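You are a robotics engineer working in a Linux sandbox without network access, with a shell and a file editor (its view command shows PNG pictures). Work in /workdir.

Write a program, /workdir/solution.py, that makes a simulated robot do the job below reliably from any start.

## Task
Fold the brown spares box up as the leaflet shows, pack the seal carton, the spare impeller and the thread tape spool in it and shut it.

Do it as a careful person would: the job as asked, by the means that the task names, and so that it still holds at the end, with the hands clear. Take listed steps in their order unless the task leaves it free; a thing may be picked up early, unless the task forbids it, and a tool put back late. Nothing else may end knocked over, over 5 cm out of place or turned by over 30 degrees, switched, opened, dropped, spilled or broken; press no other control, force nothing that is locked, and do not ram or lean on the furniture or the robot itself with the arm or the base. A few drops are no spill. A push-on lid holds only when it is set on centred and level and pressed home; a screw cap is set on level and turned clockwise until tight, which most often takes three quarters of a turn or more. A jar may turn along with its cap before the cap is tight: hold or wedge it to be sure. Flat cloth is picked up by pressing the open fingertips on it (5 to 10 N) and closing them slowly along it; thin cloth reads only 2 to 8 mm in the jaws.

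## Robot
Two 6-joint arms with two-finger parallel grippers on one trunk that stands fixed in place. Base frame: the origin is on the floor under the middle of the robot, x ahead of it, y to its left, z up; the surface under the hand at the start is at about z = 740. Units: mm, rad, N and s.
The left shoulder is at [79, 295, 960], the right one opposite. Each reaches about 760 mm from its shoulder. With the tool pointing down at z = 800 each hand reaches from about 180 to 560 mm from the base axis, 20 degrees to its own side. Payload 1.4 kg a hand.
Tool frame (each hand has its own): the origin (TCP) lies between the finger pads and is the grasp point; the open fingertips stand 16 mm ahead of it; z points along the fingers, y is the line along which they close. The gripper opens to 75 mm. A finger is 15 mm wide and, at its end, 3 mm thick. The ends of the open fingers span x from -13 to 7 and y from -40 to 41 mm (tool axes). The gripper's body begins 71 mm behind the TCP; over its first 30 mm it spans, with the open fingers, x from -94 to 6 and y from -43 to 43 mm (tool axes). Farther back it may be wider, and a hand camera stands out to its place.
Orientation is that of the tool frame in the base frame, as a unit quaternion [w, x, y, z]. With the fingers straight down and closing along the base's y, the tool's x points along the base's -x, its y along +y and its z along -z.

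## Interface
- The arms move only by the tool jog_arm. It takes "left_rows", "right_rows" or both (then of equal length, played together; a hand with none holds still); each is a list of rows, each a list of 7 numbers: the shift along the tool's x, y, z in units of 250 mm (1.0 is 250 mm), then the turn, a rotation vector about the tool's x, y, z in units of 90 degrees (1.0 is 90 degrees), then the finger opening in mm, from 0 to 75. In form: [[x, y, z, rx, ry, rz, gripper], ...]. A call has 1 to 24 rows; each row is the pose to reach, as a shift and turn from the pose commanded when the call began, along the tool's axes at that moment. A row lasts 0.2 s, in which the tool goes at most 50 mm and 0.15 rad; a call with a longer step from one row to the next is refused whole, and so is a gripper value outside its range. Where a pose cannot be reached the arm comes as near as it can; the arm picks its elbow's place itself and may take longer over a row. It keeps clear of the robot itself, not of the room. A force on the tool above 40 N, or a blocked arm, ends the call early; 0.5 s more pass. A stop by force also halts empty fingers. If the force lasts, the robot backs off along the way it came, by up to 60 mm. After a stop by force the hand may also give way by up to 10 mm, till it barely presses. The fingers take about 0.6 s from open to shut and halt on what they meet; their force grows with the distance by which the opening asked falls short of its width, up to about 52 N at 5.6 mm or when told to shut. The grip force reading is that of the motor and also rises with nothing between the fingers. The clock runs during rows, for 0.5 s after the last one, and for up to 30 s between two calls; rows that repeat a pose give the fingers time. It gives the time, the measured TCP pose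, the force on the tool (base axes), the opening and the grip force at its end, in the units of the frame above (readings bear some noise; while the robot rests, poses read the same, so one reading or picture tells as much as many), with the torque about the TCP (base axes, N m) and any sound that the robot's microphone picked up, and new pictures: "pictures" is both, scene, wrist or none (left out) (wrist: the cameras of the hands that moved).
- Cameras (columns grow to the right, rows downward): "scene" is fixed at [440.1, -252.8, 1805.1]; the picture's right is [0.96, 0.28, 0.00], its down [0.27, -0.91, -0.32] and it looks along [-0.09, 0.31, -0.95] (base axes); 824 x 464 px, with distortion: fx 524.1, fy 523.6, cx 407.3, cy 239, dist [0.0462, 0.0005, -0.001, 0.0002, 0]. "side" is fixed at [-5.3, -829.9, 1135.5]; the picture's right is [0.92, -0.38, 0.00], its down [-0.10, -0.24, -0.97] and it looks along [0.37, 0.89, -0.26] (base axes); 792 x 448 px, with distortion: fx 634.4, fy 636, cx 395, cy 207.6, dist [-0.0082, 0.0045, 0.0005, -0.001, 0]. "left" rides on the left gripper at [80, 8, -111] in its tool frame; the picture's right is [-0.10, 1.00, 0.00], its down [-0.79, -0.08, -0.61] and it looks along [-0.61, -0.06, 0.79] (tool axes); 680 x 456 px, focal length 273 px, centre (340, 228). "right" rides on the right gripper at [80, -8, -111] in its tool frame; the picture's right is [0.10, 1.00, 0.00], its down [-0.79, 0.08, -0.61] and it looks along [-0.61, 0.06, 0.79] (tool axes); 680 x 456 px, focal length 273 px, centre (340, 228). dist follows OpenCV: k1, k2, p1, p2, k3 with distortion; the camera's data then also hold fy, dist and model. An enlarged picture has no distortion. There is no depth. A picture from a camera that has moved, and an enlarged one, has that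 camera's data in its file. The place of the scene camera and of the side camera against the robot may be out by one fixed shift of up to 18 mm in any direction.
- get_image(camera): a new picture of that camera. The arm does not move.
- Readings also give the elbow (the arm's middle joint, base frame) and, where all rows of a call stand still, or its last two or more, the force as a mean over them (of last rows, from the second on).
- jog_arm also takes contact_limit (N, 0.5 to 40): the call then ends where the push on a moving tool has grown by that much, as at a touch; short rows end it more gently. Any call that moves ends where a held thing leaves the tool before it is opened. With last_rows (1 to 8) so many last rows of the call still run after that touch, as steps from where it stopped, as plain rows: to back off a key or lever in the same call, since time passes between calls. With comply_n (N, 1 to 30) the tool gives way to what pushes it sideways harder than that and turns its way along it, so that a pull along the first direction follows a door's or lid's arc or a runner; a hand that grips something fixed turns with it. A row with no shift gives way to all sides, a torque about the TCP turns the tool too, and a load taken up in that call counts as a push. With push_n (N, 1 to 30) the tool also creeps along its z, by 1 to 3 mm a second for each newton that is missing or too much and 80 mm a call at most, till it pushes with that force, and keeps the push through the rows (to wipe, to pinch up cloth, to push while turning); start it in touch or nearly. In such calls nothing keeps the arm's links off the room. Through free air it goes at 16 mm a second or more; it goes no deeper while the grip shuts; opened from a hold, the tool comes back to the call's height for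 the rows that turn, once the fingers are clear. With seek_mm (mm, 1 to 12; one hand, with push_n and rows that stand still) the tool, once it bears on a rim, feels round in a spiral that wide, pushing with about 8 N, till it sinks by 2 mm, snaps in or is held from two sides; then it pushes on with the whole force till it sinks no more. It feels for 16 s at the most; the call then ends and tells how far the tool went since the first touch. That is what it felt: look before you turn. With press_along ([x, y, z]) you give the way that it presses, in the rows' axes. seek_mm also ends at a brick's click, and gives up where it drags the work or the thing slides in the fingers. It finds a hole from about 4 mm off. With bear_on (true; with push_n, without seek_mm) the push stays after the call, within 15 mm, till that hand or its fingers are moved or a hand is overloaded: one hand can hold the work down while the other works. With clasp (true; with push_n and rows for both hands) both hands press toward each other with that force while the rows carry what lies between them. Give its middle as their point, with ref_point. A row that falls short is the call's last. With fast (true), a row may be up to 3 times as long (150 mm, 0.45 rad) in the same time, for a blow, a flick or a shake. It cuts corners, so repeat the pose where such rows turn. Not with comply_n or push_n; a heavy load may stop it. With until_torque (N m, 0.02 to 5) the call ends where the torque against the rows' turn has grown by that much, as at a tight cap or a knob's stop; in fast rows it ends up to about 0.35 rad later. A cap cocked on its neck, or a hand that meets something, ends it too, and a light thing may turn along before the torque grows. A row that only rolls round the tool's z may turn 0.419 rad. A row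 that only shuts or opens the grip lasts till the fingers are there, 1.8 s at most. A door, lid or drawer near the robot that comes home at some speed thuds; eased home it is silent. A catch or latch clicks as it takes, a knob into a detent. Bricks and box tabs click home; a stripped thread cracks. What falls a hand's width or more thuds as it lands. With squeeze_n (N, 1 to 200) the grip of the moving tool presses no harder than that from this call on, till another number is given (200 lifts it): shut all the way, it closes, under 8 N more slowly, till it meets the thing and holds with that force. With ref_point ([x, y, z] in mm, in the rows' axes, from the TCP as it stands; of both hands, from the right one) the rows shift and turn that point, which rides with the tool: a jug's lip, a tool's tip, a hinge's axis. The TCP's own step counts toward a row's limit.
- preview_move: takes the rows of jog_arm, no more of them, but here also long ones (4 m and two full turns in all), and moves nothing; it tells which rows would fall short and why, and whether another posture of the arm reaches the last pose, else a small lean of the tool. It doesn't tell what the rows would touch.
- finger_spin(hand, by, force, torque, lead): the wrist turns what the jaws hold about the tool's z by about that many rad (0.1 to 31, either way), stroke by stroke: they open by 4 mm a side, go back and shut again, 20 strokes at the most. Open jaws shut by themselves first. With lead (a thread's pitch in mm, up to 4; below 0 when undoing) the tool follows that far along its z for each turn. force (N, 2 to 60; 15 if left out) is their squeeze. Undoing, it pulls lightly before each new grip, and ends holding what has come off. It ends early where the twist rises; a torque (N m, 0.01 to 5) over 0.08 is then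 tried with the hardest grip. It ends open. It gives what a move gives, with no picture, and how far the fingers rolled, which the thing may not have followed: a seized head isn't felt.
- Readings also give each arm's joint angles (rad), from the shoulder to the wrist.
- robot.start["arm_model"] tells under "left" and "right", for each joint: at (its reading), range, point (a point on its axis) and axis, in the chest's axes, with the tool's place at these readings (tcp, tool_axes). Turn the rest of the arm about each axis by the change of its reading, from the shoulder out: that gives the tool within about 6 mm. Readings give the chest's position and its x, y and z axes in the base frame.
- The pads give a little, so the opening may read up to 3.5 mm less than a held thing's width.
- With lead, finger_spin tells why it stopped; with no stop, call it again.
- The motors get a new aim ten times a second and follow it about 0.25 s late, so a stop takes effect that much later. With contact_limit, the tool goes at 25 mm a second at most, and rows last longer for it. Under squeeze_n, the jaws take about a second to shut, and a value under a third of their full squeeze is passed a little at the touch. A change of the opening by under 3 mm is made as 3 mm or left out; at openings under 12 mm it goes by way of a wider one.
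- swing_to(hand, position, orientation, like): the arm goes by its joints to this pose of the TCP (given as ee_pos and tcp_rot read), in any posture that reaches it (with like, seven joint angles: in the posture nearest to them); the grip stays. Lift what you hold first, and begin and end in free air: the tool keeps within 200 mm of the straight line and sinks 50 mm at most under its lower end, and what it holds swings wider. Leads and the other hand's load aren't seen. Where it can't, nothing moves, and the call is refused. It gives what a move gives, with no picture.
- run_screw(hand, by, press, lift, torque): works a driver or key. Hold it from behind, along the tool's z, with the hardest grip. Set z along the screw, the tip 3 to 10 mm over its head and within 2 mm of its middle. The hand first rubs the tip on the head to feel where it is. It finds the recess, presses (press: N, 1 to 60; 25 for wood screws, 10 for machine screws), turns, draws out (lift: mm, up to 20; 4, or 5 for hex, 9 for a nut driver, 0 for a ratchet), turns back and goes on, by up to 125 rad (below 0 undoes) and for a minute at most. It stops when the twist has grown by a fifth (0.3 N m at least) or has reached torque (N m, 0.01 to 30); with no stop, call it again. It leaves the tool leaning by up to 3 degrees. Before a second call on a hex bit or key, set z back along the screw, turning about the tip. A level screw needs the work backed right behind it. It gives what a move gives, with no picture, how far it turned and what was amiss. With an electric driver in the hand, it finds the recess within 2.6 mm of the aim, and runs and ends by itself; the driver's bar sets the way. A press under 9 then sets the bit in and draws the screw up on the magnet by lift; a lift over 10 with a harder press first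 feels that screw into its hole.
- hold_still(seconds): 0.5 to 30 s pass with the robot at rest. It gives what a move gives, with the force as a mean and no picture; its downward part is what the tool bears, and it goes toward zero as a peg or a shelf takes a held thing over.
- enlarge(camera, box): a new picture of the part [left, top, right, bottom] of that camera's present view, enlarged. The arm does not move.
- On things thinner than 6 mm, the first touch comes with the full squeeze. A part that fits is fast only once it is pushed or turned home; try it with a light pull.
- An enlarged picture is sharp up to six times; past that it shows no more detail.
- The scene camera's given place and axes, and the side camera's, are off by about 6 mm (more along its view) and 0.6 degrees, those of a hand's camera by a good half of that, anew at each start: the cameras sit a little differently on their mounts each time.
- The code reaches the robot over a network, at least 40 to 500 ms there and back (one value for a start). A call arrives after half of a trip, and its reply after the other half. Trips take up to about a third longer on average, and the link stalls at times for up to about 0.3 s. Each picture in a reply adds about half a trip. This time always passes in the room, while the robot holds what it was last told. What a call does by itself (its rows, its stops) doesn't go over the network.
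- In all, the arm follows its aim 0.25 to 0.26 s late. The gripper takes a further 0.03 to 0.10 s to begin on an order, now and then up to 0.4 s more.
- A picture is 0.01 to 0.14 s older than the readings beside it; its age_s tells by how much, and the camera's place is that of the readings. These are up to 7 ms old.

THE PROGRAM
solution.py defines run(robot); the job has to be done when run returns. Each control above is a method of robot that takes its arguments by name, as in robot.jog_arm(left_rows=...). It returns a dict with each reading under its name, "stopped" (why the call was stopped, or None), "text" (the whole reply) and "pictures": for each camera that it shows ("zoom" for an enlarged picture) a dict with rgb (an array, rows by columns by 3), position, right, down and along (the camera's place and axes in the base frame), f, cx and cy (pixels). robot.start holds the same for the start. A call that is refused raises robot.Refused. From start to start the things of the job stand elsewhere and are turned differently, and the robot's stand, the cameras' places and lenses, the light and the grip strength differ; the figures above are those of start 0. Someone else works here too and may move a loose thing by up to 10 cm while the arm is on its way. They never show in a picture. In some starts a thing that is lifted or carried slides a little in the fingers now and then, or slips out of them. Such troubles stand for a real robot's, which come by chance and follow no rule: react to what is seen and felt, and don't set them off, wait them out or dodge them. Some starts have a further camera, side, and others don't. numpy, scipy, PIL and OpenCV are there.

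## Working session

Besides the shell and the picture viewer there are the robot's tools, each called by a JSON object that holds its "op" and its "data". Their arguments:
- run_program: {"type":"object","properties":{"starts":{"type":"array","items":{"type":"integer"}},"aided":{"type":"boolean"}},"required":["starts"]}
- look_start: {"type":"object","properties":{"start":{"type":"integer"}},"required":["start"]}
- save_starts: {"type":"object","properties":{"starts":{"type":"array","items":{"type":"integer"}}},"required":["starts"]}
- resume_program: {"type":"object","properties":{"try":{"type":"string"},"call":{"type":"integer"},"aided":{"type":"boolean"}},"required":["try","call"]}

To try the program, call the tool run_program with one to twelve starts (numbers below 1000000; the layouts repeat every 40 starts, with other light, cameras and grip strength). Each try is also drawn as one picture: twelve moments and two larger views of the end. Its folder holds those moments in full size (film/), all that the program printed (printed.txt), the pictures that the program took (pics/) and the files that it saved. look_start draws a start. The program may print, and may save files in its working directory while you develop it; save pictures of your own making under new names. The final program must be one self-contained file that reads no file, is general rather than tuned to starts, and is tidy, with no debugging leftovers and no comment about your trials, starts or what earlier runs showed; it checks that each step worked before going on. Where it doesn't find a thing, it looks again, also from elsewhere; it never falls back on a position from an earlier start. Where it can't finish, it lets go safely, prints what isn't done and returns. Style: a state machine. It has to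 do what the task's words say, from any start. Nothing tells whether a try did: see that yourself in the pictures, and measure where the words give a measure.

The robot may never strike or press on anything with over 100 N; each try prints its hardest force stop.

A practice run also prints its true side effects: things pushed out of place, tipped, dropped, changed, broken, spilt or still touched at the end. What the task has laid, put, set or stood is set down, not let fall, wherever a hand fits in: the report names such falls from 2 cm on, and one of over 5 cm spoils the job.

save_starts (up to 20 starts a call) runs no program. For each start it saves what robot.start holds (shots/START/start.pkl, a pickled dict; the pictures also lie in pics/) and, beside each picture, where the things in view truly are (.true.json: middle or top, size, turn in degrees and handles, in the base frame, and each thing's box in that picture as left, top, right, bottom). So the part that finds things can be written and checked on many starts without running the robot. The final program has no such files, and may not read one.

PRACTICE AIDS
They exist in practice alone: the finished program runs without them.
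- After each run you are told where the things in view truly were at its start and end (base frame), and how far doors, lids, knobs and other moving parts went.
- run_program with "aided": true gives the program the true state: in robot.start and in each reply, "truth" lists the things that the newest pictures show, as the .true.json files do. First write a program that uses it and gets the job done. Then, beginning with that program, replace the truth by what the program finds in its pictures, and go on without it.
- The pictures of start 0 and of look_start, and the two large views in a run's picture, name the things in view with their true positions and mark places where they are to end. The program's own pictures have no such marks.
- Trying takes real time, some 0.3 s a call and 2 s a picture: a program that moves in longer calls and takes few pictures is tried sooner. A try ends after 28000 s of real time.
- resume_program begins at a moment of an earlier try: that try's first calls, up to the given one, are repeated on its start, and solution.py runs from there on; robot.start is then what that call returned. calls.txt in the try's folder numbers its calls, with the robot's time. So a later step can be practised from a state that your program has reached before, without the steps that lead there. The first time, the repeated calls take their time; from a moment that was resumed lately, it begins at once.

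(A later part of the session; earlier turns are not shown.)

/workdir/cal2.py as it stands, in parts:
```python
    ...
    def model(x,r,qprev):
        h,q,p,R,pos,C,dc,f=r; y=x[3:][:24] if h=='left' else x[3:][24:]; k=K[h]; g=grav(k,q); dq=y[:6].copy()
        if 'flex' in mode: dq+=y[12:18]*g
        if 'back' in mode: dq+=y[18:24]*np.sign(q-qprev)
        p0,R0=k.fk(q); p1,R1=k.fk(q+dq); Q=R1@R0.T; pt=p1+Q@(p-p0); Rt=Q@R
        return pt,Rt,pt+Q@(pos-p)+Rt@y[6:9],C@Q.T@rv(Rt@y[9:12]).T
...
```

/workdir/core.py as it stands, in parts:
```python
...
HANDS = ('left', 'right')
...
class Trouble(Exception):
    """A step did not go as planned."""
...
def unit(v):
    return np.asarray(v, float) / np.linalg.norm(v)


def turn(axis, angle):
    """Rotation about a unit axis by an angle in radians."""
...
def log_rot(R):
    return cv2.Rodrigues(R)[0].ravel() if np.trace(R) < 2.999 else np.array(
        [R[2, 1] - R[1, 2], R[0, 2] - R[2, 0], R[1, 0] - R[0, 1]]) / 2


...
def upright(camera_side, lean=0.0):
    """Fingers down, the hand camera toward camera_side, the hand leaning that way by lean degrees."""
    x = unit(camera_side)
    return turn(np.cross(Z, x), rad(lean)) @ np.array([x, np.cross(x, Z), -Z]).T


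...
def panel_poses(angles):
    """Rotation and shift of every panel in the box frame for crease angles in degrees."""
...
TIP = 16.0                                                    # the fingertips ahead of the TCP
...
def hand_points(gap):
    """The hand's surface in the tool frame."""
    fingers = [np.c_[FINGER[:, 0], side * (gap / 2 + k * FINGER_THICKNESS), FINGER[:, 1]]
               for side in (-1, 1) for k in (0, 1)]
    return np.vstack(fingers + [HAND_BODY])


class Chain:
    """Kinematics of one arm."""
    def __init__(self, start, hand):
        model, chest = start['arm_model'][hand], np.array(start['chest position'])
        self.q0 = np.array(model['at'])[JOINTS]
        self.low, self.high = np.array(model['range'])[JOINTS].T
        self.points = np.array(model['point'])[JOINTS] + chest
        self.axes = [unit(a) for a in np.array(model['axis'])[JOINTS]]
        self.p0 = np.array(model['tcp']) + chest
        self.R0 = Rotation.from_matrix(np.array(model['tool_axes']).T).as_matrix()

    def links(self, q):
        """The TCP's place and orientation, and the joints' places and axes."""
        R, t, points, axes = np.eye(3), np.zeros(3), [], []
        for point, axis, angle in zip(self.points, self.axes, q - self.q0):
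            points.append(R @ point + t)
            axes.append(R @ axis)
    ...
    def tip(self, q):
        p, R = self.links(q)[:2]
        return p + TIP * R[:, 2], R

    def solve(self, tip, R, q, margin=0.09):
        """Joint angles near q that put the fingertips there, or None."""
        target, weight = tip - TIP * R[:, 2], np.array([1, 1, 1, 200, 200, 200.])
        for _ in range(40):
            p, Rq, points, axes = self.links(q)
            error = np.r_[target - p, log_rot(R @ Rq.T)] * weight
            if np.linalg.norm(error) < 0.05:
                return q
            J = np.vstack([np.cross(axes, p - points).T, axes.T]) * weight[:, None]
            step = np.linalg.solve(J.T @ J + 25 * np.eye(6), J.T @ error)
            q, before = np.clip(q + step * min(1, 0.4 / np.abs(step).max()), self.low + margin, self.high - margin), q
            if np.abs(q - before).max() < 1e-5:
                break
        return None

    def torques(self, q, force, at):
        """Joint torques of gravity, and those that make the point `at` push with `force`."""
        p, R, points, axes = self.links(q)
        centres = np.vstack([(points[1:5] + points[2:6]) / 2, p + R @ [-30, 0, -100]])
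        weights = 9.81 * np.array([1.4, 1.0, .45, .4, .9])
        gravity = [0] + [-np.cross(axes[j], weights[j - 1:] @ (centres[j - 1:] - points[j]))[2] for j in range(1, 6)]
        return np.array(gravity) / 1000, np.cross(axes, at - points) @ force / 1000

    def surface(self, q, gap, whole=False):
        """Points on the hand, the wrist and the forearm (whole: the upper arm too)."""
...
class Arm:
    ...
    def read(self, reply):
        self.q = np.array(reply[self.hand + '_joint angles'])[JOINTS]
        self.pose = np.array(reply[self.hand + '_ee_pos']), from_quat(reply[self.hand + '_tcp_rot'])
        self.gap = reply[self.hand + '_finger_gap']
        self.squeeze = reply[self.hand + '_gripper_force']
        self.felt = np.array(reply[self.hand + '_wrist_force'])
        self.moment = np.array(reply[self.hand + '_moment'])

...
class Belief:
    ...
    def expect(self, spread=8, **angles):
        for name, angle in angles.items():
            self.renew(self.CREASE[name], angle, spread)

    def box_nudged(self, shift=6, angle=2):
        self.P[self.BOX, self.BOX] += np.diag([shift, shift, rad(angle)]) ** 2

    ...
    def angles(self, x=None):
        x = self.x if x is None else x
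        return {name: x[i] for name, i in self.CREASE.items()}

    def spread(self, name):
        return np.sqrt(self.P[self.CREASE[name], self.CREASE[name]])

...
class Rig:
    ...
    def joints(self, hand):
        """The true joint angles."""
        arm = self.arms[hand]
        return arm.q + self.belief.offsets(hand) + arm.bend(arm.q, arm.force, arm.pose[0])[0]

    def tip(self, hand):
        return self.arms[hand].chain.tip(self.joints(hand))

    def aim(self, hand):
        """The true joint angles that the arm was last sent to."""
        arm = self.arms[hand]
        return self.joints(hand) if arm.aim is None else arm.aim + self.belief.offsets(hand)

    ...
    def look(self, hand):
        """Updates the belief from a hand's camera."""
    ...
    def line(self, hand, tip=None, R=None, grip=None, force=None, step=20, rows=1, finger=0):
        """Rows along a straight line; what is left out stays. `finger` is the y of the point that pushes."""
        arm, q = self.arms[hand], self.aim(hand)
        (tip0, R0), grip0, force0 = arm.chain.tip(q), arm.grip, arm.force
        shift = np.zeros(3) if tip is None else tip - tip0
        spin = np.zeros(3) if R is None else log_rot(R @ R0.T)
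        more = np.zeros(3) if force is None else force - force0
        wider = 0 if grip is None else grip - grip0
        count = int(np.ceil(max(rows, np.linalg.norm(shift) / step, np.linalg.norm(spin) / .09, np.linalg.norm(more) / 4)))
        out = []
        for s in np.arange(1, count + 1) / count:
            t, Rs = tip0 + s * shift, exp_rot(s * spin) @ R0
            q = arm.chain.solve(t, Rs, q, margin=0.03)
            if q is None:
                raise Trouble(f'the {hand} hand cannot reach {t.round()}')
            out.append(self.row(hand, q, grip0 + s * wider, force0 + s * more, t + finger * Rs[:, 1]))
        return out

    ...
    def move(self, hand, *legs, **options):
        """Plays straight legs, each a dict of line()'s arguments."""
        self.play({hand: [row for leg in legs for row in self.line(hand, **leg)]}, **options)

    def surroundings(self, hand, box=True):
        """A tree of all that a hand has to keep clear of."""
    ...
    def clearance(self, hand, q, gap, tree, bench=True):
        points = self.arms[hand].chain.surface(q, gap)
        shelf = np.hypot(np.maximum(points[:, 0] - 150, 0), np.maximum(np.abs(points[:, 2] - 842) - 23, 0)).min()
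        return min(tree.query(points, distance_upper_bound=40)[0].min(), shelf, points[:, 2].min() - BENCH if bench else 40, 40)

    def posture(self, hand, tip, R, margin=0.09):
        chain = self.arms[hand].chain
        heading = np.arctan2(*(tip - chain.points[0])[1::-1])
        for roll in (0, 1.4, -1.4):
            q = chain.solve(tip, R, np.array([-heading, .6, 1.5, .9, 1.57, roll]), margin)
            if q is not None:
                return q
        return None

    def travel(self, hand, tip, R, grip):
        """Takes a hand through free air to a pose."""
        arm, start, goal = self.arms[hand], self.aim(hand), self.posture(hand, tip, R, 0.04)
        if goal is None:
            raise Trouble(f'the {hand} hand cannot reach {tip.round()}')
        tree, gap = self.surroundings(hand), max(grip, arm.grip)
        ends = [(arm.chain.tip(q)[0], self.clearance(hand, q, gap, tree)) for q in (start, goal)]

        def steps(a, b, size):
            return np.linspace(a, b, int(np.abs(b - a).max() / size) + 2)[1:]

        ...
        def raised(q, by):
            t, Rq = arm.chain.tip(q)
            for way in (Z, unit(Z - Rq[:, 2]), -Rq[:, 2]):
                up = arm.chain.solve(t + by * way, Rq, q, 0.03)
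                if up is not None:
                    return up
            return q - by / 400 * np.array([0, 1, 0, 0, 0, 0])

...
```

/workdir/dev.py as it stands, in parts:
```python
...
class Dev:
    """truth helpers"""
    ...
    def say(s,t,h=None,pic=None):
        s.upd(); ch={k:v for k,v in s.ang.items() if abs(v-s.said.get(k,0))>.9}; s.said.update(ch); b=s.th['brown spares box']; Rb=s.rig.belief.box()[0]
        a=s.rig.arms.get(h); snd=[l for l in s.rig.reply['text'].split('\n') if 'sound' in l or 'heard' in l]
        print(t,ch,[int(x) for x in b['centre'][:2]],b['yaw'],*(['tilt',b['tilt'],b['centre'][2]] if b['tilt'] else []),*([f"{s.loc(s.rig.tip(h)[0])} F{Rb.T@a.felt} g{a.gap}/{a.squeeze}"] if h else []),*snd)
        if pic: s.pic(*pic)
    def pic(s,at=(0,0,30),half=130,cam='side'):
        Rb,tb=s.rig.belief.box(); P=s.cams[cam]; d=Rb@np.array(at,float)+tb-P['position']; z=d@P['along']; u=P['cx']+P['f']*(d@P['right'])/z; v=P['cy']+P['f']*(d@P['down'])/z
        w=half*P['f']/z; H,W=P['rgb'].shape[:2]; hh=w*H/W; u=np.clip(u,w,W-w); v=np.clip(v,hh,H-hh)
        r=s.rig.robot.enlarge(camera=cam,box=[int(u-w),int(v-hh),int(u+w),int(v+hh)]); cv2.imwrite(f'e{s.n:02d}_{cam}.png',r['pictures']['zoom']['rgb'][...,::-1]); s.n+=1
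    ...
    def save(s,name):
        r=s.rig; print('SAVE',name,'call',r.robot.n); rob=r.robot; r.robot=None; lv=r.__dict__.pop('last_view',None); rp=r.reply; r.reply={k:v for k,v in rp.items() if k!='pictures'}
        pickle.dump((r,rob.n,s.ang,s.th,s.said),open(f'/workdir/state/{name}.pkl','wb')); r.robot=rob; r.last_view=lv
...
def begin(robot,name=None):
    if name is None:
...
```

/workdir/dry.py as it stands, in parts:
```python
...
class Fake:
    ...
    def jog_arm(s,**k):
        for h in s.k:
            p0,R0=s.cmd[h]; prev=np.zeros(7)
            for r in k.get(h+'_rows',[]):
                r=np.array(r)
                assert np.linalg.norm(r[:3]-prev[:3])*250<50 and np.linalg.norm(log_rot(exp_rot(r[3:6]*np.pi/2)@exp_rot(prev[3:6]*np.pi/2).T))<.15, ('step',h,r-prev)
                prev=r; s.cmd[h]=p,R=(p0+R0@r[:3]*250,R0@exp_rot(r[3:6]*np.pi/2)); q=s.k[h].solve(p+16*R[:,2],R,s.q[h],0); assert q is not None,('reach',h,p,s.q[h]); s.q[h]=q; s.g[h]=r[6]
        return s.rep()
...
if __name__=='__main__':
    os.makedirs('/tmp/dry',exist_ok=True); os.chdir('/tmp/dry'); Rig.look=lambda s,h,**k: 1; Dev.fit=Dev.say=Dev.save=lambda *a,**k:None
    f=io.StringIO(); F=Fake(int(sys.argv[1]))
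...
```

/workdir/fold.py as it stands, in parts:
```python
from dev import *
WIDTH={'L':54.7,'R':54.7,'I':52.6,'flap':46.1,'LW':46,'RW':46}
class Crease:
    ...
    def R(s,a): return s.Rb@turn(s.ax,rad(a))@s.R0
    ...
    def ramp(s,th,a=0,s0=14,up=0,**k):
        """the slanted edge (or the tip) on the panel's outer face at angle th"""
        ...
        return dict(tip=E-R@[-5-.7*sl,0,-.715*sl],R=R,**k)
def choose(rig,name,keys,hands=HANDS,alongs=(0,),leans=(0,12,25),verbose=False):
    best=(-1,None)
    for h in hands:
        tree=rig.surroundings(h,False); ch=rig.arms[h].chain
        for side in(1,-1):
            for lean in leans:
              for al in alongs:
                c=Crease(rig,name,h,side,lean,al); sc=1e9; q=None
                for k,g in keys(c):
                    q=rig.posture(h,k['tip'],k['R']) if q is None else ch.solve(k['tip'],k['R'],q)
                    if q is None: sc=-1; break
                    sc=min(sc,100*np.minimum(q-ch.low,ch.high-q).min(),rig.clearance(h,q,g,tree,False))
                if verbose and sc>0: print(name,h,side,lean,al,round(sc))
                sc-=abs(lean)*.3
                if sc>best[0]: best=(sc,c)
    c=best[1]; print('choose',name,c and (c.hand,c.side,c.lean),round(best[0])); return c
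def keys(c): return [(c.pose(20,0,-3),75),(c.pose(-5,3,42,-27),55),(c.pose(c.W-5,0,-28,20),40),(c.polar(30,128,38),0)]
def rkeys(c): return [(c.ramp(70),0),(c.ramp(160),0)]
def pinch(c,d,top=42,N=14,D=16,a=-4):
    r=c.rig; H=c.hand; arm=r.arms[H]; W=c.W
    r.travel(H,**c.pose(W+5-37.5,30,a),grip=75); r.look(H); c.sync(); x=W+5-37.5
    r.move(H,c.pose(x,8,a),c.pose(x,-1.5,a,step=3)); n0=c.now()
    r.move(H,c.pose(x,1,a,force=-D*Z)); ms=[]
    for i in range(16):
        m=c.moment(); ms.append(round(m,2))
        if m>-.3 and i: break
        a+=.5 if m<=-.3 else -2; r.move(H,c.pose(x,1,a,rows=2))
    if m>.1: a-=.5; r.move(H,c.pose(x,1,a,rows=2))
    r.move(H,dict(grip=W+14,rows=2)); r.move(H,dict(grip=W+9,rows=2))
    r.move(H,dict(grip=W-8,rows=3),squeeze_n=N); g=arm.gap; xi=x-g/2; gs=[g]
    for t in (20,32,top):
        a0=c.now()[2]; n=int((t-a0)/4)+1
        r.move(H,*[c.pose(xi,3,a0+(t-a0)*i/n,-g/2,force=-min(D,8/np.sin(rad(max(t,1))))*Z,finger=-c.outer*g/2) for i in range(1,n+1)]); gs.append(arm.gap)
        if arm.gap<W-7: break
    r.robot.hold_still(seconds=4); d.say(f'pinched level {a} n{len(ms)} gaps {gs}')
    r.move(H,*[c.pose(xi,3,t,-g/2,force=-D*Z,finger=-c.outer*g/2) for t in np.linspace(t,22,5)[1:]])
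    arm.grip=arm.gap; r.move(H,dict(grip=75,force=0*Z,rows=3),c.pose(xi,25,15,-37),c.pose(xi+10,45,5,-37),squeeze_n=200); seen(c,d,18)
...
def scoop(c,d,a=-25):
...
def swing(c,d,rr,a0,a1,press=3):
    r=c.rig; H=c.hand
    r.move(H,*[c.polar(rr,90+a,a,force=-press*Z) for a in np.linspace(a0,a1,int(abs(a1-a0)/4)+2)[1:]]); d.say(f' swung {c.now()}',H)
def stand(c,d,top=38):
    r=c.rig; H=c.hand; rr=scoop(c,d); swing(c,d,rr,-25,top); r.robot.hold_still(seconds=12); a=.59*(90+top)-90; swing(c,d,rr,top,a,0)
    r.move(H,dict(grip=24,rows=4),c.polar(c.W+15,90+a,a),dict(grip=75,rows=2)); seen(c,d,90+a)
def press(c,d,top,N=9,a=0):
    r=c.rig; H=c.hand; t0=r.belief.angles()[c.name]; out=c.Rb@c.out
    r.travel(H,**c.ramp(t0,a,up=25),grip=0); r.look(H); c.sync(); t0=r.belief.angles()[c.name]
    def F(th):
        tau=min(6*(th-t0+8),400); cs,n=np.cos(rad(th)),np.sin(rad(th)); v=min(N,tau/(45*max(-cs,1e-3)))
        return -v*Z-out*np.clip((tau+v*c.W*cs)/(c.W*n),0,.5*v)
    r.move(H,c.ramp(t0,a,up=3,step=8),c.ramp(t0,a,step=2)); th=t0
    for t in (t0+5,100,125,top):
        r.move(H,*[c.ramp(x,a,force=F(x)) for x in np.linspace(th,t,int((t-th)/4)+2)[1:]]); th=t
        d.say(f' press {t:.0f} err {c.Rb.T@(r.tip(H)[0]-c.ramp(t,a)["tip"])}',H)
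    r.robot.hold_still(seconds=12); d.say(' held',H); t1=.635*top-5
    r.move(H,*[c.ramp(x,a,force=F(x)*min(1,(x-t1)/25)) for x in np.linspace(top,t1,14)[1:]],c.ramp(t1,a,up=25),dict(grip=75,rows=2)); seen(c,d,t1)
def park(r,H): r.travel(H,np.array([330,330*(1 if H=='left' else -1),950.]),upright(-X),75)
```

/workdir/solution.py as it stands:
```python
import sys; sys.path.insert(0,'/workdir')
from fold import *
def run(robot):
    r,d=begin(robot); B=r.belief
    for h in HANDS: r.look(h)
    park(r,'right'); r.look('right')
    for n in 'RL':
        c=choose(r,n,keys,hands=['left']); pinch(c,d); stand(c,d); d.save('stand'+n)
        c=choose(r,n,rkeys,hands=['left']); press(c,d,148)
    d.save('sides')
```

```bash
cd /workdir; python - <<'E'
import re
s=open('core.py').read()
a=s.index("    def solve(self, tip, R, q, margin=0.09):"); b=s.index("    def torques(self, q, force, at):")
s=s[:a]+'''    def inverse(self, tip, R):
        """Joint angles that put the fingertips there, and how far they stay from their limits; takes stacks, too."""
        x, z = R[..., 0], R[..., 2]
        wrist = tip - R @ self.hand_length - self.foot
        heading = np.arctan2(wrist[..., 1], wrist[..., 0])
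        ahead = np.stack([np.cos(heading), np.sin(heading), 0 * heading], -1)
        normal = np.cross(Z, ahead)
        pitch = np.arctan2((z * ahead).sum(-1), z[..., 2]) % (2 * np.pi)
        fifth = np.cross(normal, z)
        roll = np.arctan2((x * np.cross(z, fifth)).sum(-1), (x * fifth).sum(-1))
        end = wrist[..., 2] + 1j * (wrist * ahead).sum(-1) - self.shoulder - self.wrist_length * np.exp(1j * pitch)
        upper, fore = abs(self.upper), abs(self.fore)
        cosine = (abs(end) ** 2 - upper ** 2 - fore ** 2) / (2 * upper * fore)
        elbow = np.arccos(np.clip(cosine, -1, 1)) - np.angle(self.fore / self.upper)
        lift = np.angle(end / (self.upper + self.fore * np.exp(1j * elbow)))
        side = np.arcsin(np.clip((z * normal).sum(-1), -1, 1))
        q = np.stack([self.sign * heading, lift, elbow, pitch - lift - elbow,
                      np.pi / 2 - self.sign * side, self.sign * roll], -1)
        return q, np.minimum(np.minimum(q - self.low, self.high - q).min(-1), 2 * (0.995 - abs(cosine)))

    def solve(self, tip, R, margin=0.03):
        q, room = self.inverse(tip, R)
        return q if room > margin else None

'''+s[b:]
s=s.replace('''        self.R0 = Rotation.from_matrix(np.array(model['tool_axes']).T).as_matrix()
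''','''        self.R0 = Rotation.from_matrix(np.array(model['tool_axes']).T).as_matrix()
        p, _, points, axes = self.links(np.array([0, 0, 0, 0, np.pi / 2, 0]))      # the arm stretched straight up
        self.foot, self.sign = points[0], np.sign(axes[0, 2])
        self.shoulder, self.upper, self.fore = np.diff(points[:4, 2] + 1j * points[:4, 0])
        self.wrist_length = points[4, 2] - points[3, 2]
        self.hand_length = np.array([p[0] - points[5, 0], 0, p[2] + TIP - points[4, 2]])
''')
s=s.replace("q = arm.chain.solve(t, Rs, q, margin=0.03)","q = arm.chain.solve(t, Rs)")
a=s.index("    def posture(self"); b=s.index("    def travel(self")
s=s[:a]+s[b:]
s=s.replace("arm, start, goal = self.arms[hand], self.aim(hand), self.posture(hand, tip, R, 0.04)","arm = self.arms[hand]\n        start, goal = self.aim(hand), arm.chain.solve(tip, R)")
s=s.replace("arm.chain.solve(t + by * way, Rq, q, 0.03)","arm.chain.solve(t + by * way, Rq)")
open('core.py','w').write(s)
s=open('dry.py').read().replace("solve(p+16*R[:,2],R,s.q[h],0)","solve(p+16*R[:,2],R,0)"); open('dry.py','w').write(s)
s=open('fold.py').read()
a=s.index("def choose("); b=s.index("def keys(")
s=s[:a]+'''def score(rig,h,ks,tree):
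    ch=rig.arms[h].chain; q,m=ch.inverse(np.array([k['tip'] for k,g in ks]),np.array([k['R'] for k,g in ks]))
    return -1 if m.min()<.06 else min(100*m.min(),*[rig.clearance(h,x,g,tree,False) for x,(k,g) in zip(q,ks)])
def choose(rig,name,keys,hands=HANDS,alongs=(0,),leans=(-12,0,12,25),tilts=(0,)):
    best=(-1,None)
    for h in hands:
        tree=rig.surroundings(h,False)
        for side,lean,al,a in itertools.product((1,-1),leans,alongs,tilts):
            c=Crease(rig,name,h,side,lean,al); c.a=a; sc=score(rig,h,keys(c),tree)
            if sc>0 and sc+30-abs(lean)*.3-abs(a)*.3>best[0]: best=(sc+30-abs(lean)*.3-abs(a)*.3,c)
    c=best[1]; print('choose',name,c and (c.hand,c.side,c.lean,c.a),round(best[0]-30)); return c
'''+s[b:]
s=s.replace("from dev import *","from dev import *\nimport itertools").replace("[(c.ramp(70),0),(c.ramp(160),0)]","[(c.ramp(70,c.a),0),(c.ramp(70,c.a,up=25),0),(c.ramp(160,c.a),0)]").replace("def press(c,d,top,N=9,a=0):\n    r=c.rig;","def press(c,d,top,N=9):\n    a=c.a; r=c.rig;")
open('fold.py','w').write(s)
E
sed -i "s/choose(r,n,rkeys,hands=\['left'\])/choose(r,n,rkeys,leans=(0,15,30),tilts=(-10,0,10,20))/" solution.py
python - <<'E'
from dev import *
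np.set_printoptions(precision=4)
st=pickle.load(open(f'shots/15/start.pkl','rb')); rng=np.random.default_rng(0)
for h in HANDS:
    c=Chain(st,h); e=[]
    for i in range(300):
        q=c.q0+rng.normal(0,.35,6); t,R=c.tip(q); q2,m=c.inverse(t,R); t2,R2=c.tip(q2); e.append([np.abs(q-q2).max(),np.linalg.norm(t-t2),np.linalg.norm(log_rot(R@R2.T))])
    print(np.percentile(e,[50,95,100],axis=0))
E
python dry.py 15 v
```

```text
[[0.0001 0.0402 0.0002]
 [0.0002 0.0652 0.0002]
 [0.0009 0.1073 0.0003]]
[[0.0003 0.0508 0.0001]
 [0.0005 0.0572 0.0002]
 [0.0009 0.0614 0.0002]]
calls 14 ["choose R ('left', -1, 25, 0) 12", '']Traceback (most recent call last):
  File "/workdir/dry.py", line 26, in <module>
    with contextlib.redirect_stdout(f): runpy.run_path('/workdir/solution.py')['run'](F)
                                        ~~~~~~~~~~~~~~~~~~~~~~~~~~~~~~~~~~~~~~~~~~~~~^^^
  File "/workdir/solution.py", line 8, in run
    c=choose(r,n,keys,hands=['left']); pinch(c,d); stand(c,d); d.save('stand'+n)
                                                   ~~~~~^^^^^
  File "/workdir/fold.py", line 75, in stand
    r=c.rig; H=c.hand; rr=scoop(c,d); swing(c,d,rr,-25,top); r.robot.hold_still(seconds=12); a=.59*(90+top)-90; swing(c,d,rr,top,a,0)
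                          ~~~~~^^^^^
  File "/workdir/fold.py", line 66, in scoop
    r.travel(H,**c.pose(tx+22,ew+20,a,g/2),grip=g); r.look(H); c.sync()
    ~~~~~~~~^^^^^^^^^^^^^^^^^^^^^^^^^^^^^^^^^^^^^^
  File "/workdir/core.py", line 632, in travel
    raise Trouble(f'the {hand} hand cannot reach {tip.round()}')
core.Trouble: the left hand cannot reach [539. 121. 786.]
```

```bash
cd /workdir; sed -i "s/(c.pose(c.W-5,0,-28,20),40),/(c.pose(c.W-5,0,-28,20),40),(c.pose(c.W+14,42,-25,16),40),/" fold.py; for s in 10 26 22; do python dry.py $s v 2>&1 | grep -v '^  '; done
```

```text
calls 60 ["choose R ('left', -1, 25, 0) 32", "choose R ('left', 1, 0, 20) 34", "choose L ('left', 1, 12, 0) 6", "choose L ('left', 1, 0, 10) 37", '']
calls 3 ['choose R None -31', '']
Traceback (most recent call last):
AttributeError: 'NoneType' object has no attribute 'rig'
calls 60 ["choose R ('left', -1, 12, 0) 36", "choose R ('left', 1, 0, 0) 38", "choose L ('left', 1, 12, 0) -2", "choose L ('left', 1, 0, 20) 29", '']
```

{"op": "run_program", "data": {"starts": [10], "aided": true}}

```text
start 10: the program ran to its end; ended at 225 s after 130 calls; force stops 0; side effects: none; picture: runs/034_start10/film.png
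truly, at the start (base frame, mm): brown spares box middle [392.0, -16.0, 741.0], turned 45.0 degrees; seal carton middle [253.0, -260.0, 752.0], turned 23.0 degrees; brown spares box inside top [391.0, -15.0, 743.0], turned 45.0 degrees; spare impeller middle [469.0, -253.0, 751.0], turned -74.0 degrees; thread tape spool middle [620.0, -203.0, 749.0], turned -129.0 degrees; brown spares box left back ear middle [246.0, -31.0, 741.0], turned to 0.0 degrees (shut 90.0, open 0.0); brown spares box back wall middle [326.0, 50.0, 741.0], turned to -0.0 degrees (shut 90.0, open 0.0); brown spares box left front ear middle [377.0, -162.0, 741.0], turned to -0.0 degrees (shut 90.0, open 0.0); brown spares box left lid wing middle [188.0, 43.0, 741.0], turned to 0.0 degrees (shut 90.0, open 0.0); brown spares box lid middle [263.0, 113.0, 741.0], turned to -0.0 degrees (shut 90.0, open 0.0); brown spares box left side middle [311.0, -97.0, 741.0], turned to -0.0 degrees (shut 90.0, open 0.0); brown spares box lid flap middle [203.0, 173.0, 741.0], turned to 0.0 degrees (shut 90.0, open 0.0); brown spares box right back ear middle [407.0, 130.0, 741.0], turned to 0.0 degrees (shut 90.0, open 0.0); brown spares box right lid wing middle [333.0, 188.0, 741.0], turned to 0.0 degrees (shut 90.0, open 0.0); brown spares box front wall middle [459.0, -83.0, 741.0], turned to -0.0 degrees (shut 90.0, open 0.0); brown spares box wall top middle [481.0, -105.0, 741.0], turned to -0.0 degrees (shut 90.0, open 0.0)
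truly, at the end (base frame, mm): brown spares box middle [414.0, 5.0, 742.0], turned 47.0 degrees; seal carton middle [253.0, -260.0, 752.0], turned 23.0 degrees; brown spares box inside top [413.0, 7.0, 743.0], turned 47.0 degrees; spare impeller middle [469.0, -253.0, 751.0], turned -74.0 degrees; thread tape spool middle [620.0, -203.0, 749.0], turned -129.0 degrees; brown spares box left side middle [353.0, -60.0, 769.0], turned to 82.5 degrees (shut 90.0, open 0.0); brown spares box left back ear middle [285.0, 2.0, 769.0], turned to -1.2 degrees (shut 90.0, open 0.0); brown spares box left front ear middle [420.0, -124.0, 769.0], turned to -1.2 degrees (shut 90.0, open 0.0); brown spares box back wall middle [345.0, 70.0, 742.0], turned to 0.0 degrees (shut 90.0, open 0.0); brown spares box front wall middle [483.0, -59.0, 742.0], turned to 0.0 degrees (shut 90.0, open 0.0); brown spares box left lid wing middle [208.0, 58.0, 742.0], turned to 0.2 degrees (shut 90.0, open 0.0); brown spares box wall top middle [506.0, -80.0, 742.0], turned to 0.0 degrees (shut 90.0, open 0.0); brown spares box inner wall middle [528.0, -101.0, 742.0], turned to -0.0 degrees (shut 90.0, open 0.0); brown spares box right side middle [475.0, 70.0, 769.0], turned to 85.3 degrees (shut 90.0, open 0.0); brown spares box lid middle [280.0, 131.0, 742.0], turned to -0.0 degrees (shut 90.0, open 0.0); brown spares box right back ear middle [410.0, 136.0, 769.0], turned to -7.9 degrees (shut 90.0, open 0.0)
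truly, parts that move: brown spares box left back ear turns from 90 (shut) to 0 (open) degrees: 0 at the start, -5.7 to 0.1 on the way, -1.2 at the end; brown spares box back wall turns from 90 (shut) to 0 (open) degrees: -0 at the start, -1 to 0.1 on the way, 0 at the end; brown spares box left front ear turns from 90 (shut) to 0 (open) degrees: -0 at the start, -5.6 to 1.1 on the way, -1.2 at the end; brown spares box left lid wing turns from 90 (shut) to 0 (open) degrees: 0 at the start, 0 to 0.2 on the way, 0.2 at the end; brown spares box lid turns from 90 (shut) to 0 (open) degrees: -0 at the start, -0.2 to 0.3 on the way, -0 at the end; brown spares box left side turns from 90 (shut) to 0 (open) degrees: -0 at the start, -0 to 138.6 on the way, 82.5 at the end; brown spares box lid flap turns from 90 (shut) to 0 (open) degrees: 0 at the start, 0 to 0 on the way, 0 at the end; brown spares box right back ear turns from 90 (shut) to 0 (open) degrees: 0 at the start, -19.8 to 0.1 on the way, -7.9 at the end
seen 18.4+-1.7 fit 0.99 {'R': 18.3} [390, -18] 45.0
 scooped s=12 [ 12.6  39.9 -26.4] {'R': 62.3} [386, -23] 44.0 tilt 1 743.0 [99.1 -2.2 42.4] F[ 1.1 -2.  -0.1] g2.0/52.1
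 swung [-32.7  36.1  36.9] {'B': -1.0, 'R': 127.4} [387, -25] 45.0 tilt 1 742.0 [53.8 -2.7 38.6] F[-0.1  0.5  3.6] g2.0/51.9
 swung [ 11.   42.8 -14.1] {'R': 76.5} [391, -16] 45.0 [97.5  1.9 45.3] F[-1.1  2.2 -1.2] g2.0/52.0
 seen 75.5+-8.0 fit 0.99 {'R': 75.5} [391, -16] 44.0
SAVE standR call 44
choose R ('left', 1, 0, 20) 34
 press 81 err [-0.2  0.2 -0.7] {'B': 0.0, 'R': 76.5} [391, -16] 44.0 [114.1   0.2  50.2] F[ 3.1 -0.4 10.9] g0.0/39.3
 press 100 err [-16.    0.3  -5.7] {'LF': 1.1, 'R': 123.2} [391, -16] 44.0 [79.8  0.3 45.6] F[-1.7  2.7  6.3] g0.0/39.9
 press 125 err [ -8.    4.1 -12.8] {'RB': -5.2, 'R': 138.9, 'RF': -5.2} [391, -16] 44.0 [65.7  4.1 30.1] F[1.  1.1 5.5] g0.0/39.6
 press 148 err [5.  3.5 1.2] {'RB': -12.1, 'R': 142.5, 'RF': -12.0} [391, -16] 44.0 [63.2  3.5 28.6] F[1.4 2.8 8.7] g0.0/40.3
 held {'RB': -19.8, 'R': 145.0, 'RF': -19.5} [391, -16] 44.0 [63.2  3.5 28.6] F[1.4 2.8 8.7] g0.0/40.3
 seen 88.3+-3.8 fit 0.78 {'RB': -8.0, 'R': 86.4, 'RF': -7.8} [389, -18] 44.0
choose L ('left', 1, 12, 0) 0
pinched level -2.5 n4 gaps [58.2, 51.2, 50.8, 48.8] {'L': 44.9} [388, -20] 44.0
 seen 20.5+-2.5 fit 0.92 {'L': 20.7} [390, -18] 44.0
 scooped s=15 [ 11.4  38.  -26.7] {'L': 61.0} [395, -14] 45.0 tilt 1 744.0 [-97.9  -0.7  39.3] F[-0.2 -2.8  0.6] g2.0/52.6
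 swung [-28.9  33.1  36.9] {'LF': 0.1, 'L': 125.9} [396, -15] 44.0 [-57.6  -1.5  34.3] F[-0.2  2.4  2.1] g2.0/52.5
 swung [ 10.4  41.4 -14.5] {'B': -1.0, 'L': 74.2} [389, -20] 44.0 tilt 1 743.0 [-96.9  -1.2  42.7] F[ 1.6  3.5 -0.4] g2.0/51.8
 seen 73.6+-3.4 fit 0.80 {} [389, -20] 44.0
SAVE standL call 107
choose L ('left', 1, 0, 10) 35
 press 77 err [-0.5 -1.6  0.6] {'B': 0.1, 'L': 75.5} [389, -20] 44.0 [-117.    -1.6   47.8] F[-4.3  0.2 12.5] g0.0/40.3
 press 100 err [ 19.2   4.5 -13.4] {'L': 127.0} [389, -19] 44.0 [-75.5   4.5  34.9] F[-0.5 -1.9  2.5] g0.0/40.6
 press 125 err [ 10.9  10.8 -20.4] {'LB': -1.1, 'LF': -1.1, 'L': 135.4, 'R': 85.4} [403, -6] 46.0 [-61.7  10.8  19.5] F[-1.6 -0.6  4.1] g0.0/40.2
 press 148 err [ -0.3  12.  -12. ] {'LB': -4.5, 'LF': -4.4, 'L': 138.3} [407, -1] 46.0 [-58.   12.   13.2] F[-2.2  1.1  6.6] g0.0/40.3
 held {'LB': -5.7, 'LF': -5.6} [407, -1] 46.0 [-58.   12.   13.2] F[-2.2  1.1  6.6] g0.0/40.3
 seen 89.0+-8.0 fit 0.00 {'LB': -1.2, 'LF': -1.2, 'L': 82.5} [414, 5] 47.0
SAVE sides call 130
```

```bash
cd /workdir
cat >> fold.py <<'E'
def tilted(cam,toward,lean): return turn(np.cross(Z,toward),rad(lean))@upright(cam)
def way(a): return np.array([np.cos(rad(a)),np.sin(rad(a)),0])
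def swept(rig,h,ks): return np.vstack([rig.arms[h].chain.surface(rig.arms[h].chain.inverse(k['tip'],k['R'])[0],g) for k,g in ks])
def boxpts(rig,skip=()):
    Rb,tb=rig.belief.box(); return np.vstack([(FACES[n]@R.T+t)@Rb.T+tb for n,(R,t) in panel_poses(rig.belief.angles()).items() if n not in skip])
def pick(rig,h,variants,pts,what=''):
    """variants: (penalty, keys, data)"""
    tree=cKDTree(np.vstack([pts,*rig.obstacles.values()])); ch=rig.arms[h].chain; L=[]
    for pen,ks,data in variants:
        m=ch.inverse(np.array([k['tip'] for k,g in ks]),np.array([k['R'] for k,g in ks]))[1].min()
        if m>.06: L.append((min(100*m,30)-pen,pen,ks,data))
    best=(-99,None,None)
    for top,pen,ks,data in sorted(L,key=lambda x:-x[0]):
        if top<=best[0]: break
        sc=min(score(rig,h,ks,tree),30)
        if sc>5 and sc-pen>best[0]: best=(sc-pen,ks,data)
    print('pick',what,h,round(best[0]),best[2]); return best[1:]
FLAT=('base','F','T','I','B','lid')
def hold(rig,h,spots,avoid,gap=60,leans=(0,15,30,42),N=12):
    def pose(u,v,a,lean,cam,up=0,**k):
        Rb,tb=rig.belief.box(); return dict(tip=tb+Rb@[u,v,3+up+6*np.sin(rad(lean))],R=Rb@tilted(cam*way(a),way(a),lean),**k)
    V=[(lean*.1+i,[(pose(*s,a,lean,cam),gap),(pose(*s,a,lean,cam,30),gap)],(*s,a,lean,cam)) for i,s in enumerate(spots) for a in range(0,360,15) for lean in leans for cam in(1,-1) if cam>0 or 0<lean<20]
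    ks,p=pick(rig,h,V,np.vstack([avoid,boxpts(rig,FLAT)]),'holder')
    rig.travel(h,**pose(*p,30),grip=gap); rig.look(h); rig.move(h,pose(*p,6),pose(*p,-2,step=3)); rig.move(h,pose(*p,0,force=-N*Z))
def unhold(rig,h):
    t,R=rig.arms[h].chain.tip(rig.aim(h)); rig.move(h,dict(force=0*Z),dict(tip=t+30*Z))
FING=hand_points(0)[:4*len(FINGER)]-TIP*Z
def earpose(rig,n,R0,th,off=0,up=0,**k):
    Rb,tb=rig.belief.box(); A=rig.belief.angles(); su,sv=(1 if n[0]=='R' else -1),(1 if n[1]=='B' else -1)
    R,t=panel_poses({n[0]:A[n[0]]+10*np.cos(rad(th))*np.clip(th/30,0,1),n:th})[n]; P=FING@R0.T@R; low=P[su*P[:,0]<20]
    return dict(tip=tb+Rb@(R@[su*(119+up),sv*103,-low[:,2].max()-off]+t),R=Rb@R0,**k)
def earplan(rig,h,n):
    Rb,tb=rig.belief.box(); su,sv=(1 if n[0]=='R' else -1),(1 if n[1]=='B' else -1); mid=deg(np.arctan2(-sv*np.sin(1.2),-su*np.cos(1.2)))
    home=Rb.T@(rig.arms[h].chain.foot-tb)-[su*86,sv*63,0]; home=unit(home*[1,1,0]); V=[]
    for lean in(0,12,24):
        for roll in range(-180,180,30):
            R0=tilted(way(mid+roll),home,lean); V.append((lean*.3+abs(roll)*.08,[(earpose(rig,n,R0,0,12,35),0)]+[(earpose(rig,n,R0,t,12*(t==0)),0) for t in(0,45,90,135)],(lean,roll)))
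    ks,(lean,roll)=pick(rig,h,V,boxpts(rig,(n,n[0])),n); return ks,tilted(way(mid+roll),home,lean)
def ear(rig,d,h,n,R0,top=135):
    t0=rig.belief.angles()[n]; rig.travel(h,**earpose(rig,n,R0,t0,12,35),grip=0); f=rig.look(h)
    rig.move(h,earpose(rig,n,R0,t0,12)); th=t0
    for t in(45,90,top):
        rig.move(h,*[earpose(rig,n,R0,x) for x in np.linspace(th,t,6)[1:]]); th=t; d.say(f' ear {t} err {rig.belief.box()[0].T@(rig.tip(h)[0]-earpose(rig,n,R0,t)["tip"])}',h)
    rig.robot.hold_still(seconds=10)
    rig.move(h,*[earpose(rig,n,R0,x) for x in np.linspace(top,60,8)[1:]],earpose(rig,n,R0,60,0,45),dict(grip=75,rows=2))
    rig.belief.expect(**{n:.59*top,n[0]:rig.belief.angles()[n[0]]}); rig.belief.box_nudged(3,1); f=rig.look(h); A=rig.belief.angles(); d.say(f' seen {A[n]:.0f}+-{rig.belief.spread(n):.1f} {A[n[0]]:.0f} fit {f:.2f}')
E
cat > solution.py <<'E'
import sys; sys.path.insert(0,'/workdir')
from fold import *
def run(robot):
    r,d=begin(robot); B=r.belief
    for h in HANDS: r.look(h)
    park(r,'right'); r.look('right')
    for n in 'RL':
        c=choose(r,n,keys,hands=['left']); pinch(c,d); stand(c,d)
    park(r,'left'); d.save('sides')
    for h,o,ns,spots,gap in(('left','right',('RB','LB'),[(0,-90),(0,-150)],70),('right','left',('RF','LF'),[(0,40)],20)):
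        P=[earplan(r,h,n) for n in ns]
        hold(r,o,spots,np.vstack([swept(r,h,p[0]) for p in P]),gap,leans=(0,15,30) if gap>30 else (42,)); d.say('held',o)
        for n,p in zip(ns,P): ear(r,d,h,n,p[1])
        park(r,h); d.pic(); d.save('ears'+ns[0][1])
        if h=='left': unhold(r,o); park(r,o)
E
python - <<'E'
s=open('dry.py').read()
s=s.replace("Dev.fit=Dev.say=Dev.save=","Dev.fit=Dev.say=Dev.save=Dev.pic=")
open('dry.py','w').write(s)
E
time python dry.py 10 v
```

```text
calls 67 ["choose R ('left', -1, 25, 0) 32", "choose L ('left', 1, 12, 0) 6", 'pick RB left 25 (0, -60)', 'pick LB left 20 (0, 120)', 'pick holder right 29 (0, -150, 60, 0, 1)', 'pick RF right 20 (24, -30)', 'pick LF right 30 (0, 0)', 'pick holder left -99 None', '']Traceback (most recent call last):
  File "/workdir/dry.py", line 26, in <module>
    with contextlib.redirect_stdout(f): runpy.run_path('/workdir/solution.py')['run'](F)
                                        ~~~~~~~~~~~~~~~~~~~~~~~~~~~~~~~~~~~~~~~~~~~~~^^^
  File "/workdir/solution.py", line 12, in run
    hold(r,o,spots,np.vstack([swept(r,h,p[0]) for p in P]),gap,leans=(0,15,30) if gap>30 else (42,)); d.say('held',o)
    ~~~~^^^^^^^^^^^^^^^^^^^^^^^^^^^^^^^^^^^^^^^^^^^^^^^^^^^^^^^^^^^^^^^^^^^^^^^^^^^^^^^^^^^^^^^^^^^^
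  File "/workdir/fold.py", line 113, in hold
    rig.travel(h,**pose(*p,30),grip=gap); rig.look(h); rig.move(h,pose(*p,6),pose(*p,-2,step=3)); rig.move(h,pose(*p,0,force=-N*Z))
                   ~~~~^^^^^^^
TypeError: Value after * must be an iterable, not NoneType

real	0m1.753s
user	0m1.801s
sys	0m0.079s
```

```bash
cd /workdir; cat > /tmp/t.py <<'E'
import sys; sys.path.insert(0,'/workdir')
from fold import *
class Rb_: start=pickle.load(open('/workdir/shots/10/start.pkl','rb'))
r=Rig(Rb_()); r.belief.x[42:45]=392,-16,rad(45); r.belief.expect(L=75,R=75,LB=78,RB=78); Rb,tb=r.belief.box()
tree=cKDTree(boxpts(r,FLAT)); far=cKDTree([[0,0,5e3]]); ch=r.arms['left'].chain
for lean in(20,30,36,42):
  for v in(20,40):
    a=90; q,m=ch.inverse(tb+Rb@[0,v,6],Rb@tilted(way(a),way(a),lean)); print(lean,v,np.round(q,2).tolist(),round(m,2),[round(r.clearance('left',q,g,t,False)) for g,t in((0,tree),(20,tree),(0,far))])
E
python /tmp/t.py
```

```text
20 20 [0.76, 0.72, 1.76, 0.31, 1.56, -0.03] 1.22 [25, 25, 40]
20 40 [0.76, 0.66, 1.87, 0.26, 1.56, -0.03] 1.19 [11, 11, 40]
30 20 [0.76, 0.63, 2.0, -0.01, 1.56, -0.03] 1.06 [14, 14, 40]
30 40 [0.75, 0.58, 2.1, -0.05, 1.56, -0.03] 0.96 [8, 8, 40]
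36 20 [0.75, 0.6, 2.12, -0.21, 1.55, -0.02] 0.93 [8, 8, 40]
36 40 [0.75, 0.55, 2.22, -0.25, 1.55, -0.03] 0.84 [8, 8, 40]
42 20 [0.75, 0.59, 2.24, -0.42, 1.55, -0.02] 0.82 [3, 3, 40]
42 40 [0.75, 0.54, 2.33, -0.46, 1.55, -0.03] 0.73 [9, 9, 40]
```

```bash
cd /workdir; sed -i "s/('RF','LF'),\[(0,40)\],20/('RF','LF'),[(0,150),(0,180)],70/; s/if h=='left': unhold(r,o); park(r,o)/unhold(r,o); park(r,o)/" solution.py; echo "    d.save('ears')" >> solution.py; python dry.py 10 v
```

```text
calls 91 ["choose R ('left', -1, 25, 0) 32", "choose L ('left', 1, 12, 0) 6", 'pick RB left 25 (0, -60)', 'pick LB left 20 (0, 120)', 'pick holder right 29 (0, -150, 60, 0, 1)', 'pick RF right 20 (24, -30)', 'pick LF right 30 (0, 0)', 'pick holder left 28 (0, 150, 15, 15, -1)', '']
```

{"op": "run_program", "data": {"starts": [10], "aided": true}}

```text
start 10: the program crashed; ended at 78 s after 44 calls; force stops 0; side effects: none; picture: runs/035_start10/film.png
truly, at the start (base frame, mm): brown spares box middle [392.0, -16.0, 741.0], turned 45.0 degrees; seal carton middle [253.0, -260.0, 752.0], turned 23.0 degrees; brown spares box inside top [391.0, -15.0, 743.0], turned 45.0 degrees; spare impeller middle [469.0, -253.0, 751.0], turned -74.0 degrees; thread tape spool middle [620.0, -203.0, 749.0], turned -129.0 degrees; brown spares box left back ear middle [246.0, -31.0, 741.0], turned to 0.0 degrees (shut 90.0, open 0.0); brown spares box back wall middle [326.0, 50.0, 741.0], turned to -0.0 degrees (shut 90.0, open 0.0); brown spares box left front ear middle [377.0, -162.0, 741.0], turned to -0.0 degrees (shut 90.0, open 0.0); brown spares box left lid wing middle [188.0, 43.0, 741.0], turned to 0.0 degrees (shut 90.0, open 0.0); brown spares box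 lid middle [263.0, 113.0, 741.0], turned to -0.0 degrees (shut 90.0, open 0.0); brown spares box left side middle [311.0, -97.0, 741.0], turned to -0.0 degrees (shut 90.0, open 0.0); brown spares box lid flap middle [203.0, 173.0, 741.0], turned to 0.0 degrees (shut 90.0, open 0.0); brown spares box right back ear middle [407.0, 130.0, 741.0], turned to 0.0 degrees (shut 90.0, open 0.0); brown spares box right lid wing middle [333.0, 188.0, 741.0], turned to 0.0 degrees (shut 90.0, open 0.0); brown spares box front wall middle [459.0, -83.0, 741.0], turned to -0.0 degrees (shut 90.0, open 0.0); brown spares box wall top middle [481.0, -105.0, 741.0], turned to -0.0 degrees (shut 90.0, open 0.0)
truly, at the end (base frame, mm): brown spares box middle [379.0, -27.0, 742.0], turned 44.0 degrees; seal carton middle [253.0, -260.0, 752.0], turned 23.0 degrees; brown spares box inside top [378.0, -26.0, 743.0], turned 44.0 degrees; spare impeller middle [469.0, -253.0, 751.0], turned -74.0 degrees; thread tape spool middle [620.0, -203.0, 749.0], turned -129.0 degrees; brown spares box right side middle [461.0, 52.0, 745.0], turned to 6.8 degrees (shut 90.0, open 0.0); brown spares box right back ear middle [397.0, 119.0, 745.0], turned to 0.1 degrees (shut 90.0, open 0.0); brown spares box right front ear middle [525.0, -15.0, 745.0], turned to -0.0 degrees (shut 90.0, open 0.0); brown spares box back wall middle [313.0, 41.0, 741.0], turned to -0.0 degrees (shut 90.0, open 0.0); brown spares box front wall middle [444.0, -95.0, 742.0], turned to 0.0 degrees (shut 90.0, open 0.0); brown spares box right lid wing middle [324.0, 178.0, 742.0], turned to 0.0 degrees (shut 90.0, open 0.0); brown spares box wall top middle [465.0, -117.0, 742.0], turned to -0.0 degrees (shut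 90.0, open 0.0); brown spares box inner wall middle [486.0, -139.0, 742.0], turned to -0.0 degrees (shut 90.0, open 0.0); leaflet middle [688.0, 129.0, 873.0], turned -73.0 degrees; brown spares box lid middle [252.0, 105.0, 742.0], turned to 0.0 degrees (shut 90.0, open 0.0); brown spares box left side middle [296.0, -106.0, 742.0], turned to 0.0 degrees (shut 90.0, open 0.0)
truly, parts that move: brown spares box left back ear turns from 90 (shut) to 0 (open) degrees: 0 at the start, 0 to 0 on the way, 0 at the end; brown spares box back wall turns from 90 (shut) to 0 (open) degrees: -0 at the start, -0 to 0.1 on the way, -0 at the end; brown spares box left front ear turns from 90 (shut) to 0 (open) degrees: -0 at the start, -0 to -0 on the way, -0 at the end; brown spares box left lid wing turns from 90 (shut) to 0 (open) degrees: 0 at the start, 0 to 0 on the way, 0 at the end; brown spares box lid turns from 90 (shut) to 0 (open) degrees: -0 at the start, -0.1 to -0 on the way, 0 at the end; brown spares box left side turns from 90 (shut) to 0 (open) degrees: -0 at the start, -0 to -0 on the way, 0 at the end; brown spares box lid flap turns from 90 (shut) to 0 (open) degrees: 0 at the start, 0 to 0 on the way, 0 at the end; brown spares box right back ear turns from 90 (shut) to 0 (open) degrees: 0 at the start, 0 to 0.1 on the way, 0.1 at the end
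choose R ('left', -1, 25, 0) 32
pinched level -3.0 n3 gaps [63.2, 48.2, 47.8, 48.0] {'R': 6.6} [394, -15] 45.0
 seen 7.2+-1.9 fit 0.97 {} [392, -16] 45.0
 scooped s=1 [ 20.8  45.3 -25.5] {} [379, -27] 44.0 [107.3   2.   47.8] F[ 1.4 -1.3  0. ] g0.0/3.9
 swung [-39.2  29.1  36.4] {} [379, -27] 44.0 [47.3 11.6 31.6] F[0.1 2.3 0.5] g0.0/4.2
 swung [ 14.1  54.7 -14.3] {} [379, -27] 44.0 [100.6   1.3  57.2] F[-1.4  2.4  0.2] g0.0/3.7
 seen 75.5+-8.0 fit 0.92 {} [379, -27] 44.0
choose L None -31
Traceback (most recent call last):
  File "solution.py", line 8, in run
    c=choose(r,n,keys,hands=['left']); pinch(c,d); stand(c,d)
                                       ~~~~~^^^^^
  File "/workdir/fold.py", line 41, in pinch
    r=c.rig; H=c.hand; arm=r.arms[H]; W=c.W
      ^^^^^
AttributeError: 'NoneType' object has no attribute 'rig'
```

```bash
cd /workdir; python - <<'E'
s=open('fold.py').read()
s=s.replace("""    r.move(H,dict(grip=W-8,rows=3),squeeze_n=N); g=arm.gap; xi=x-g/2; gs=[g]
""","""    r.move(H,dict(grip=W-8,rows=5),squeeze_n=N); gs=[arm.gap]
    for i in range(4):
        r.move(H,dict(rows=1)); gs.append(arm.gap)
        if gs[-2]-gs[-1]<.5 and arm.gap<W+7: break
    g=arm.gap; xi=x-g/2
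""")
s=s.replace("def stand(c,d,top=38):\n    r=c.rig; H=c.hand; rr=scoop(c,d);","def stand(c,d,top=38):\n    r=c.rig; H=c.hand\n    for i in range(4):\n        if r.belief.angles()[c.name]<14: pinch(c,d)\n    rr=scoop(c,d);")
s=s.replace("    c=best[1]; print('choose'","    if best[1] is None: raise Trouble('no way for '+name)\n    c=best[1]; print('choose'")
open('fold.py','w').write(s)
E
sed -i "s/c=choose(r,n,keys,hands=\['left'\]); pinch(c,d); stand(c,d)/c=choose(r,n,keys); park(r,HANDS[c.hand=='left']); stand(c,d); park(r,c.hand)/; s/    park(r,'left'); d.save('sides')/    d.save('sides')/" solution.py;  python dry.py 10 v
```

```text
calls 96 ["choose R ('left', -1, 25, 0) 32", "choose L ('left', 1, 12, 0) 6", 'pick RB left 25 (0, -60)', 'pick LB left 20 (0, 120)', 'pick holder right 29 (0, -150, 60, 0, 1)', 'pick RF right 20 (24, -30)', 'pick LF right 30 (0, 0)', 'pick holder left 28 (0, 150, 15, 15, -1)', '']
```

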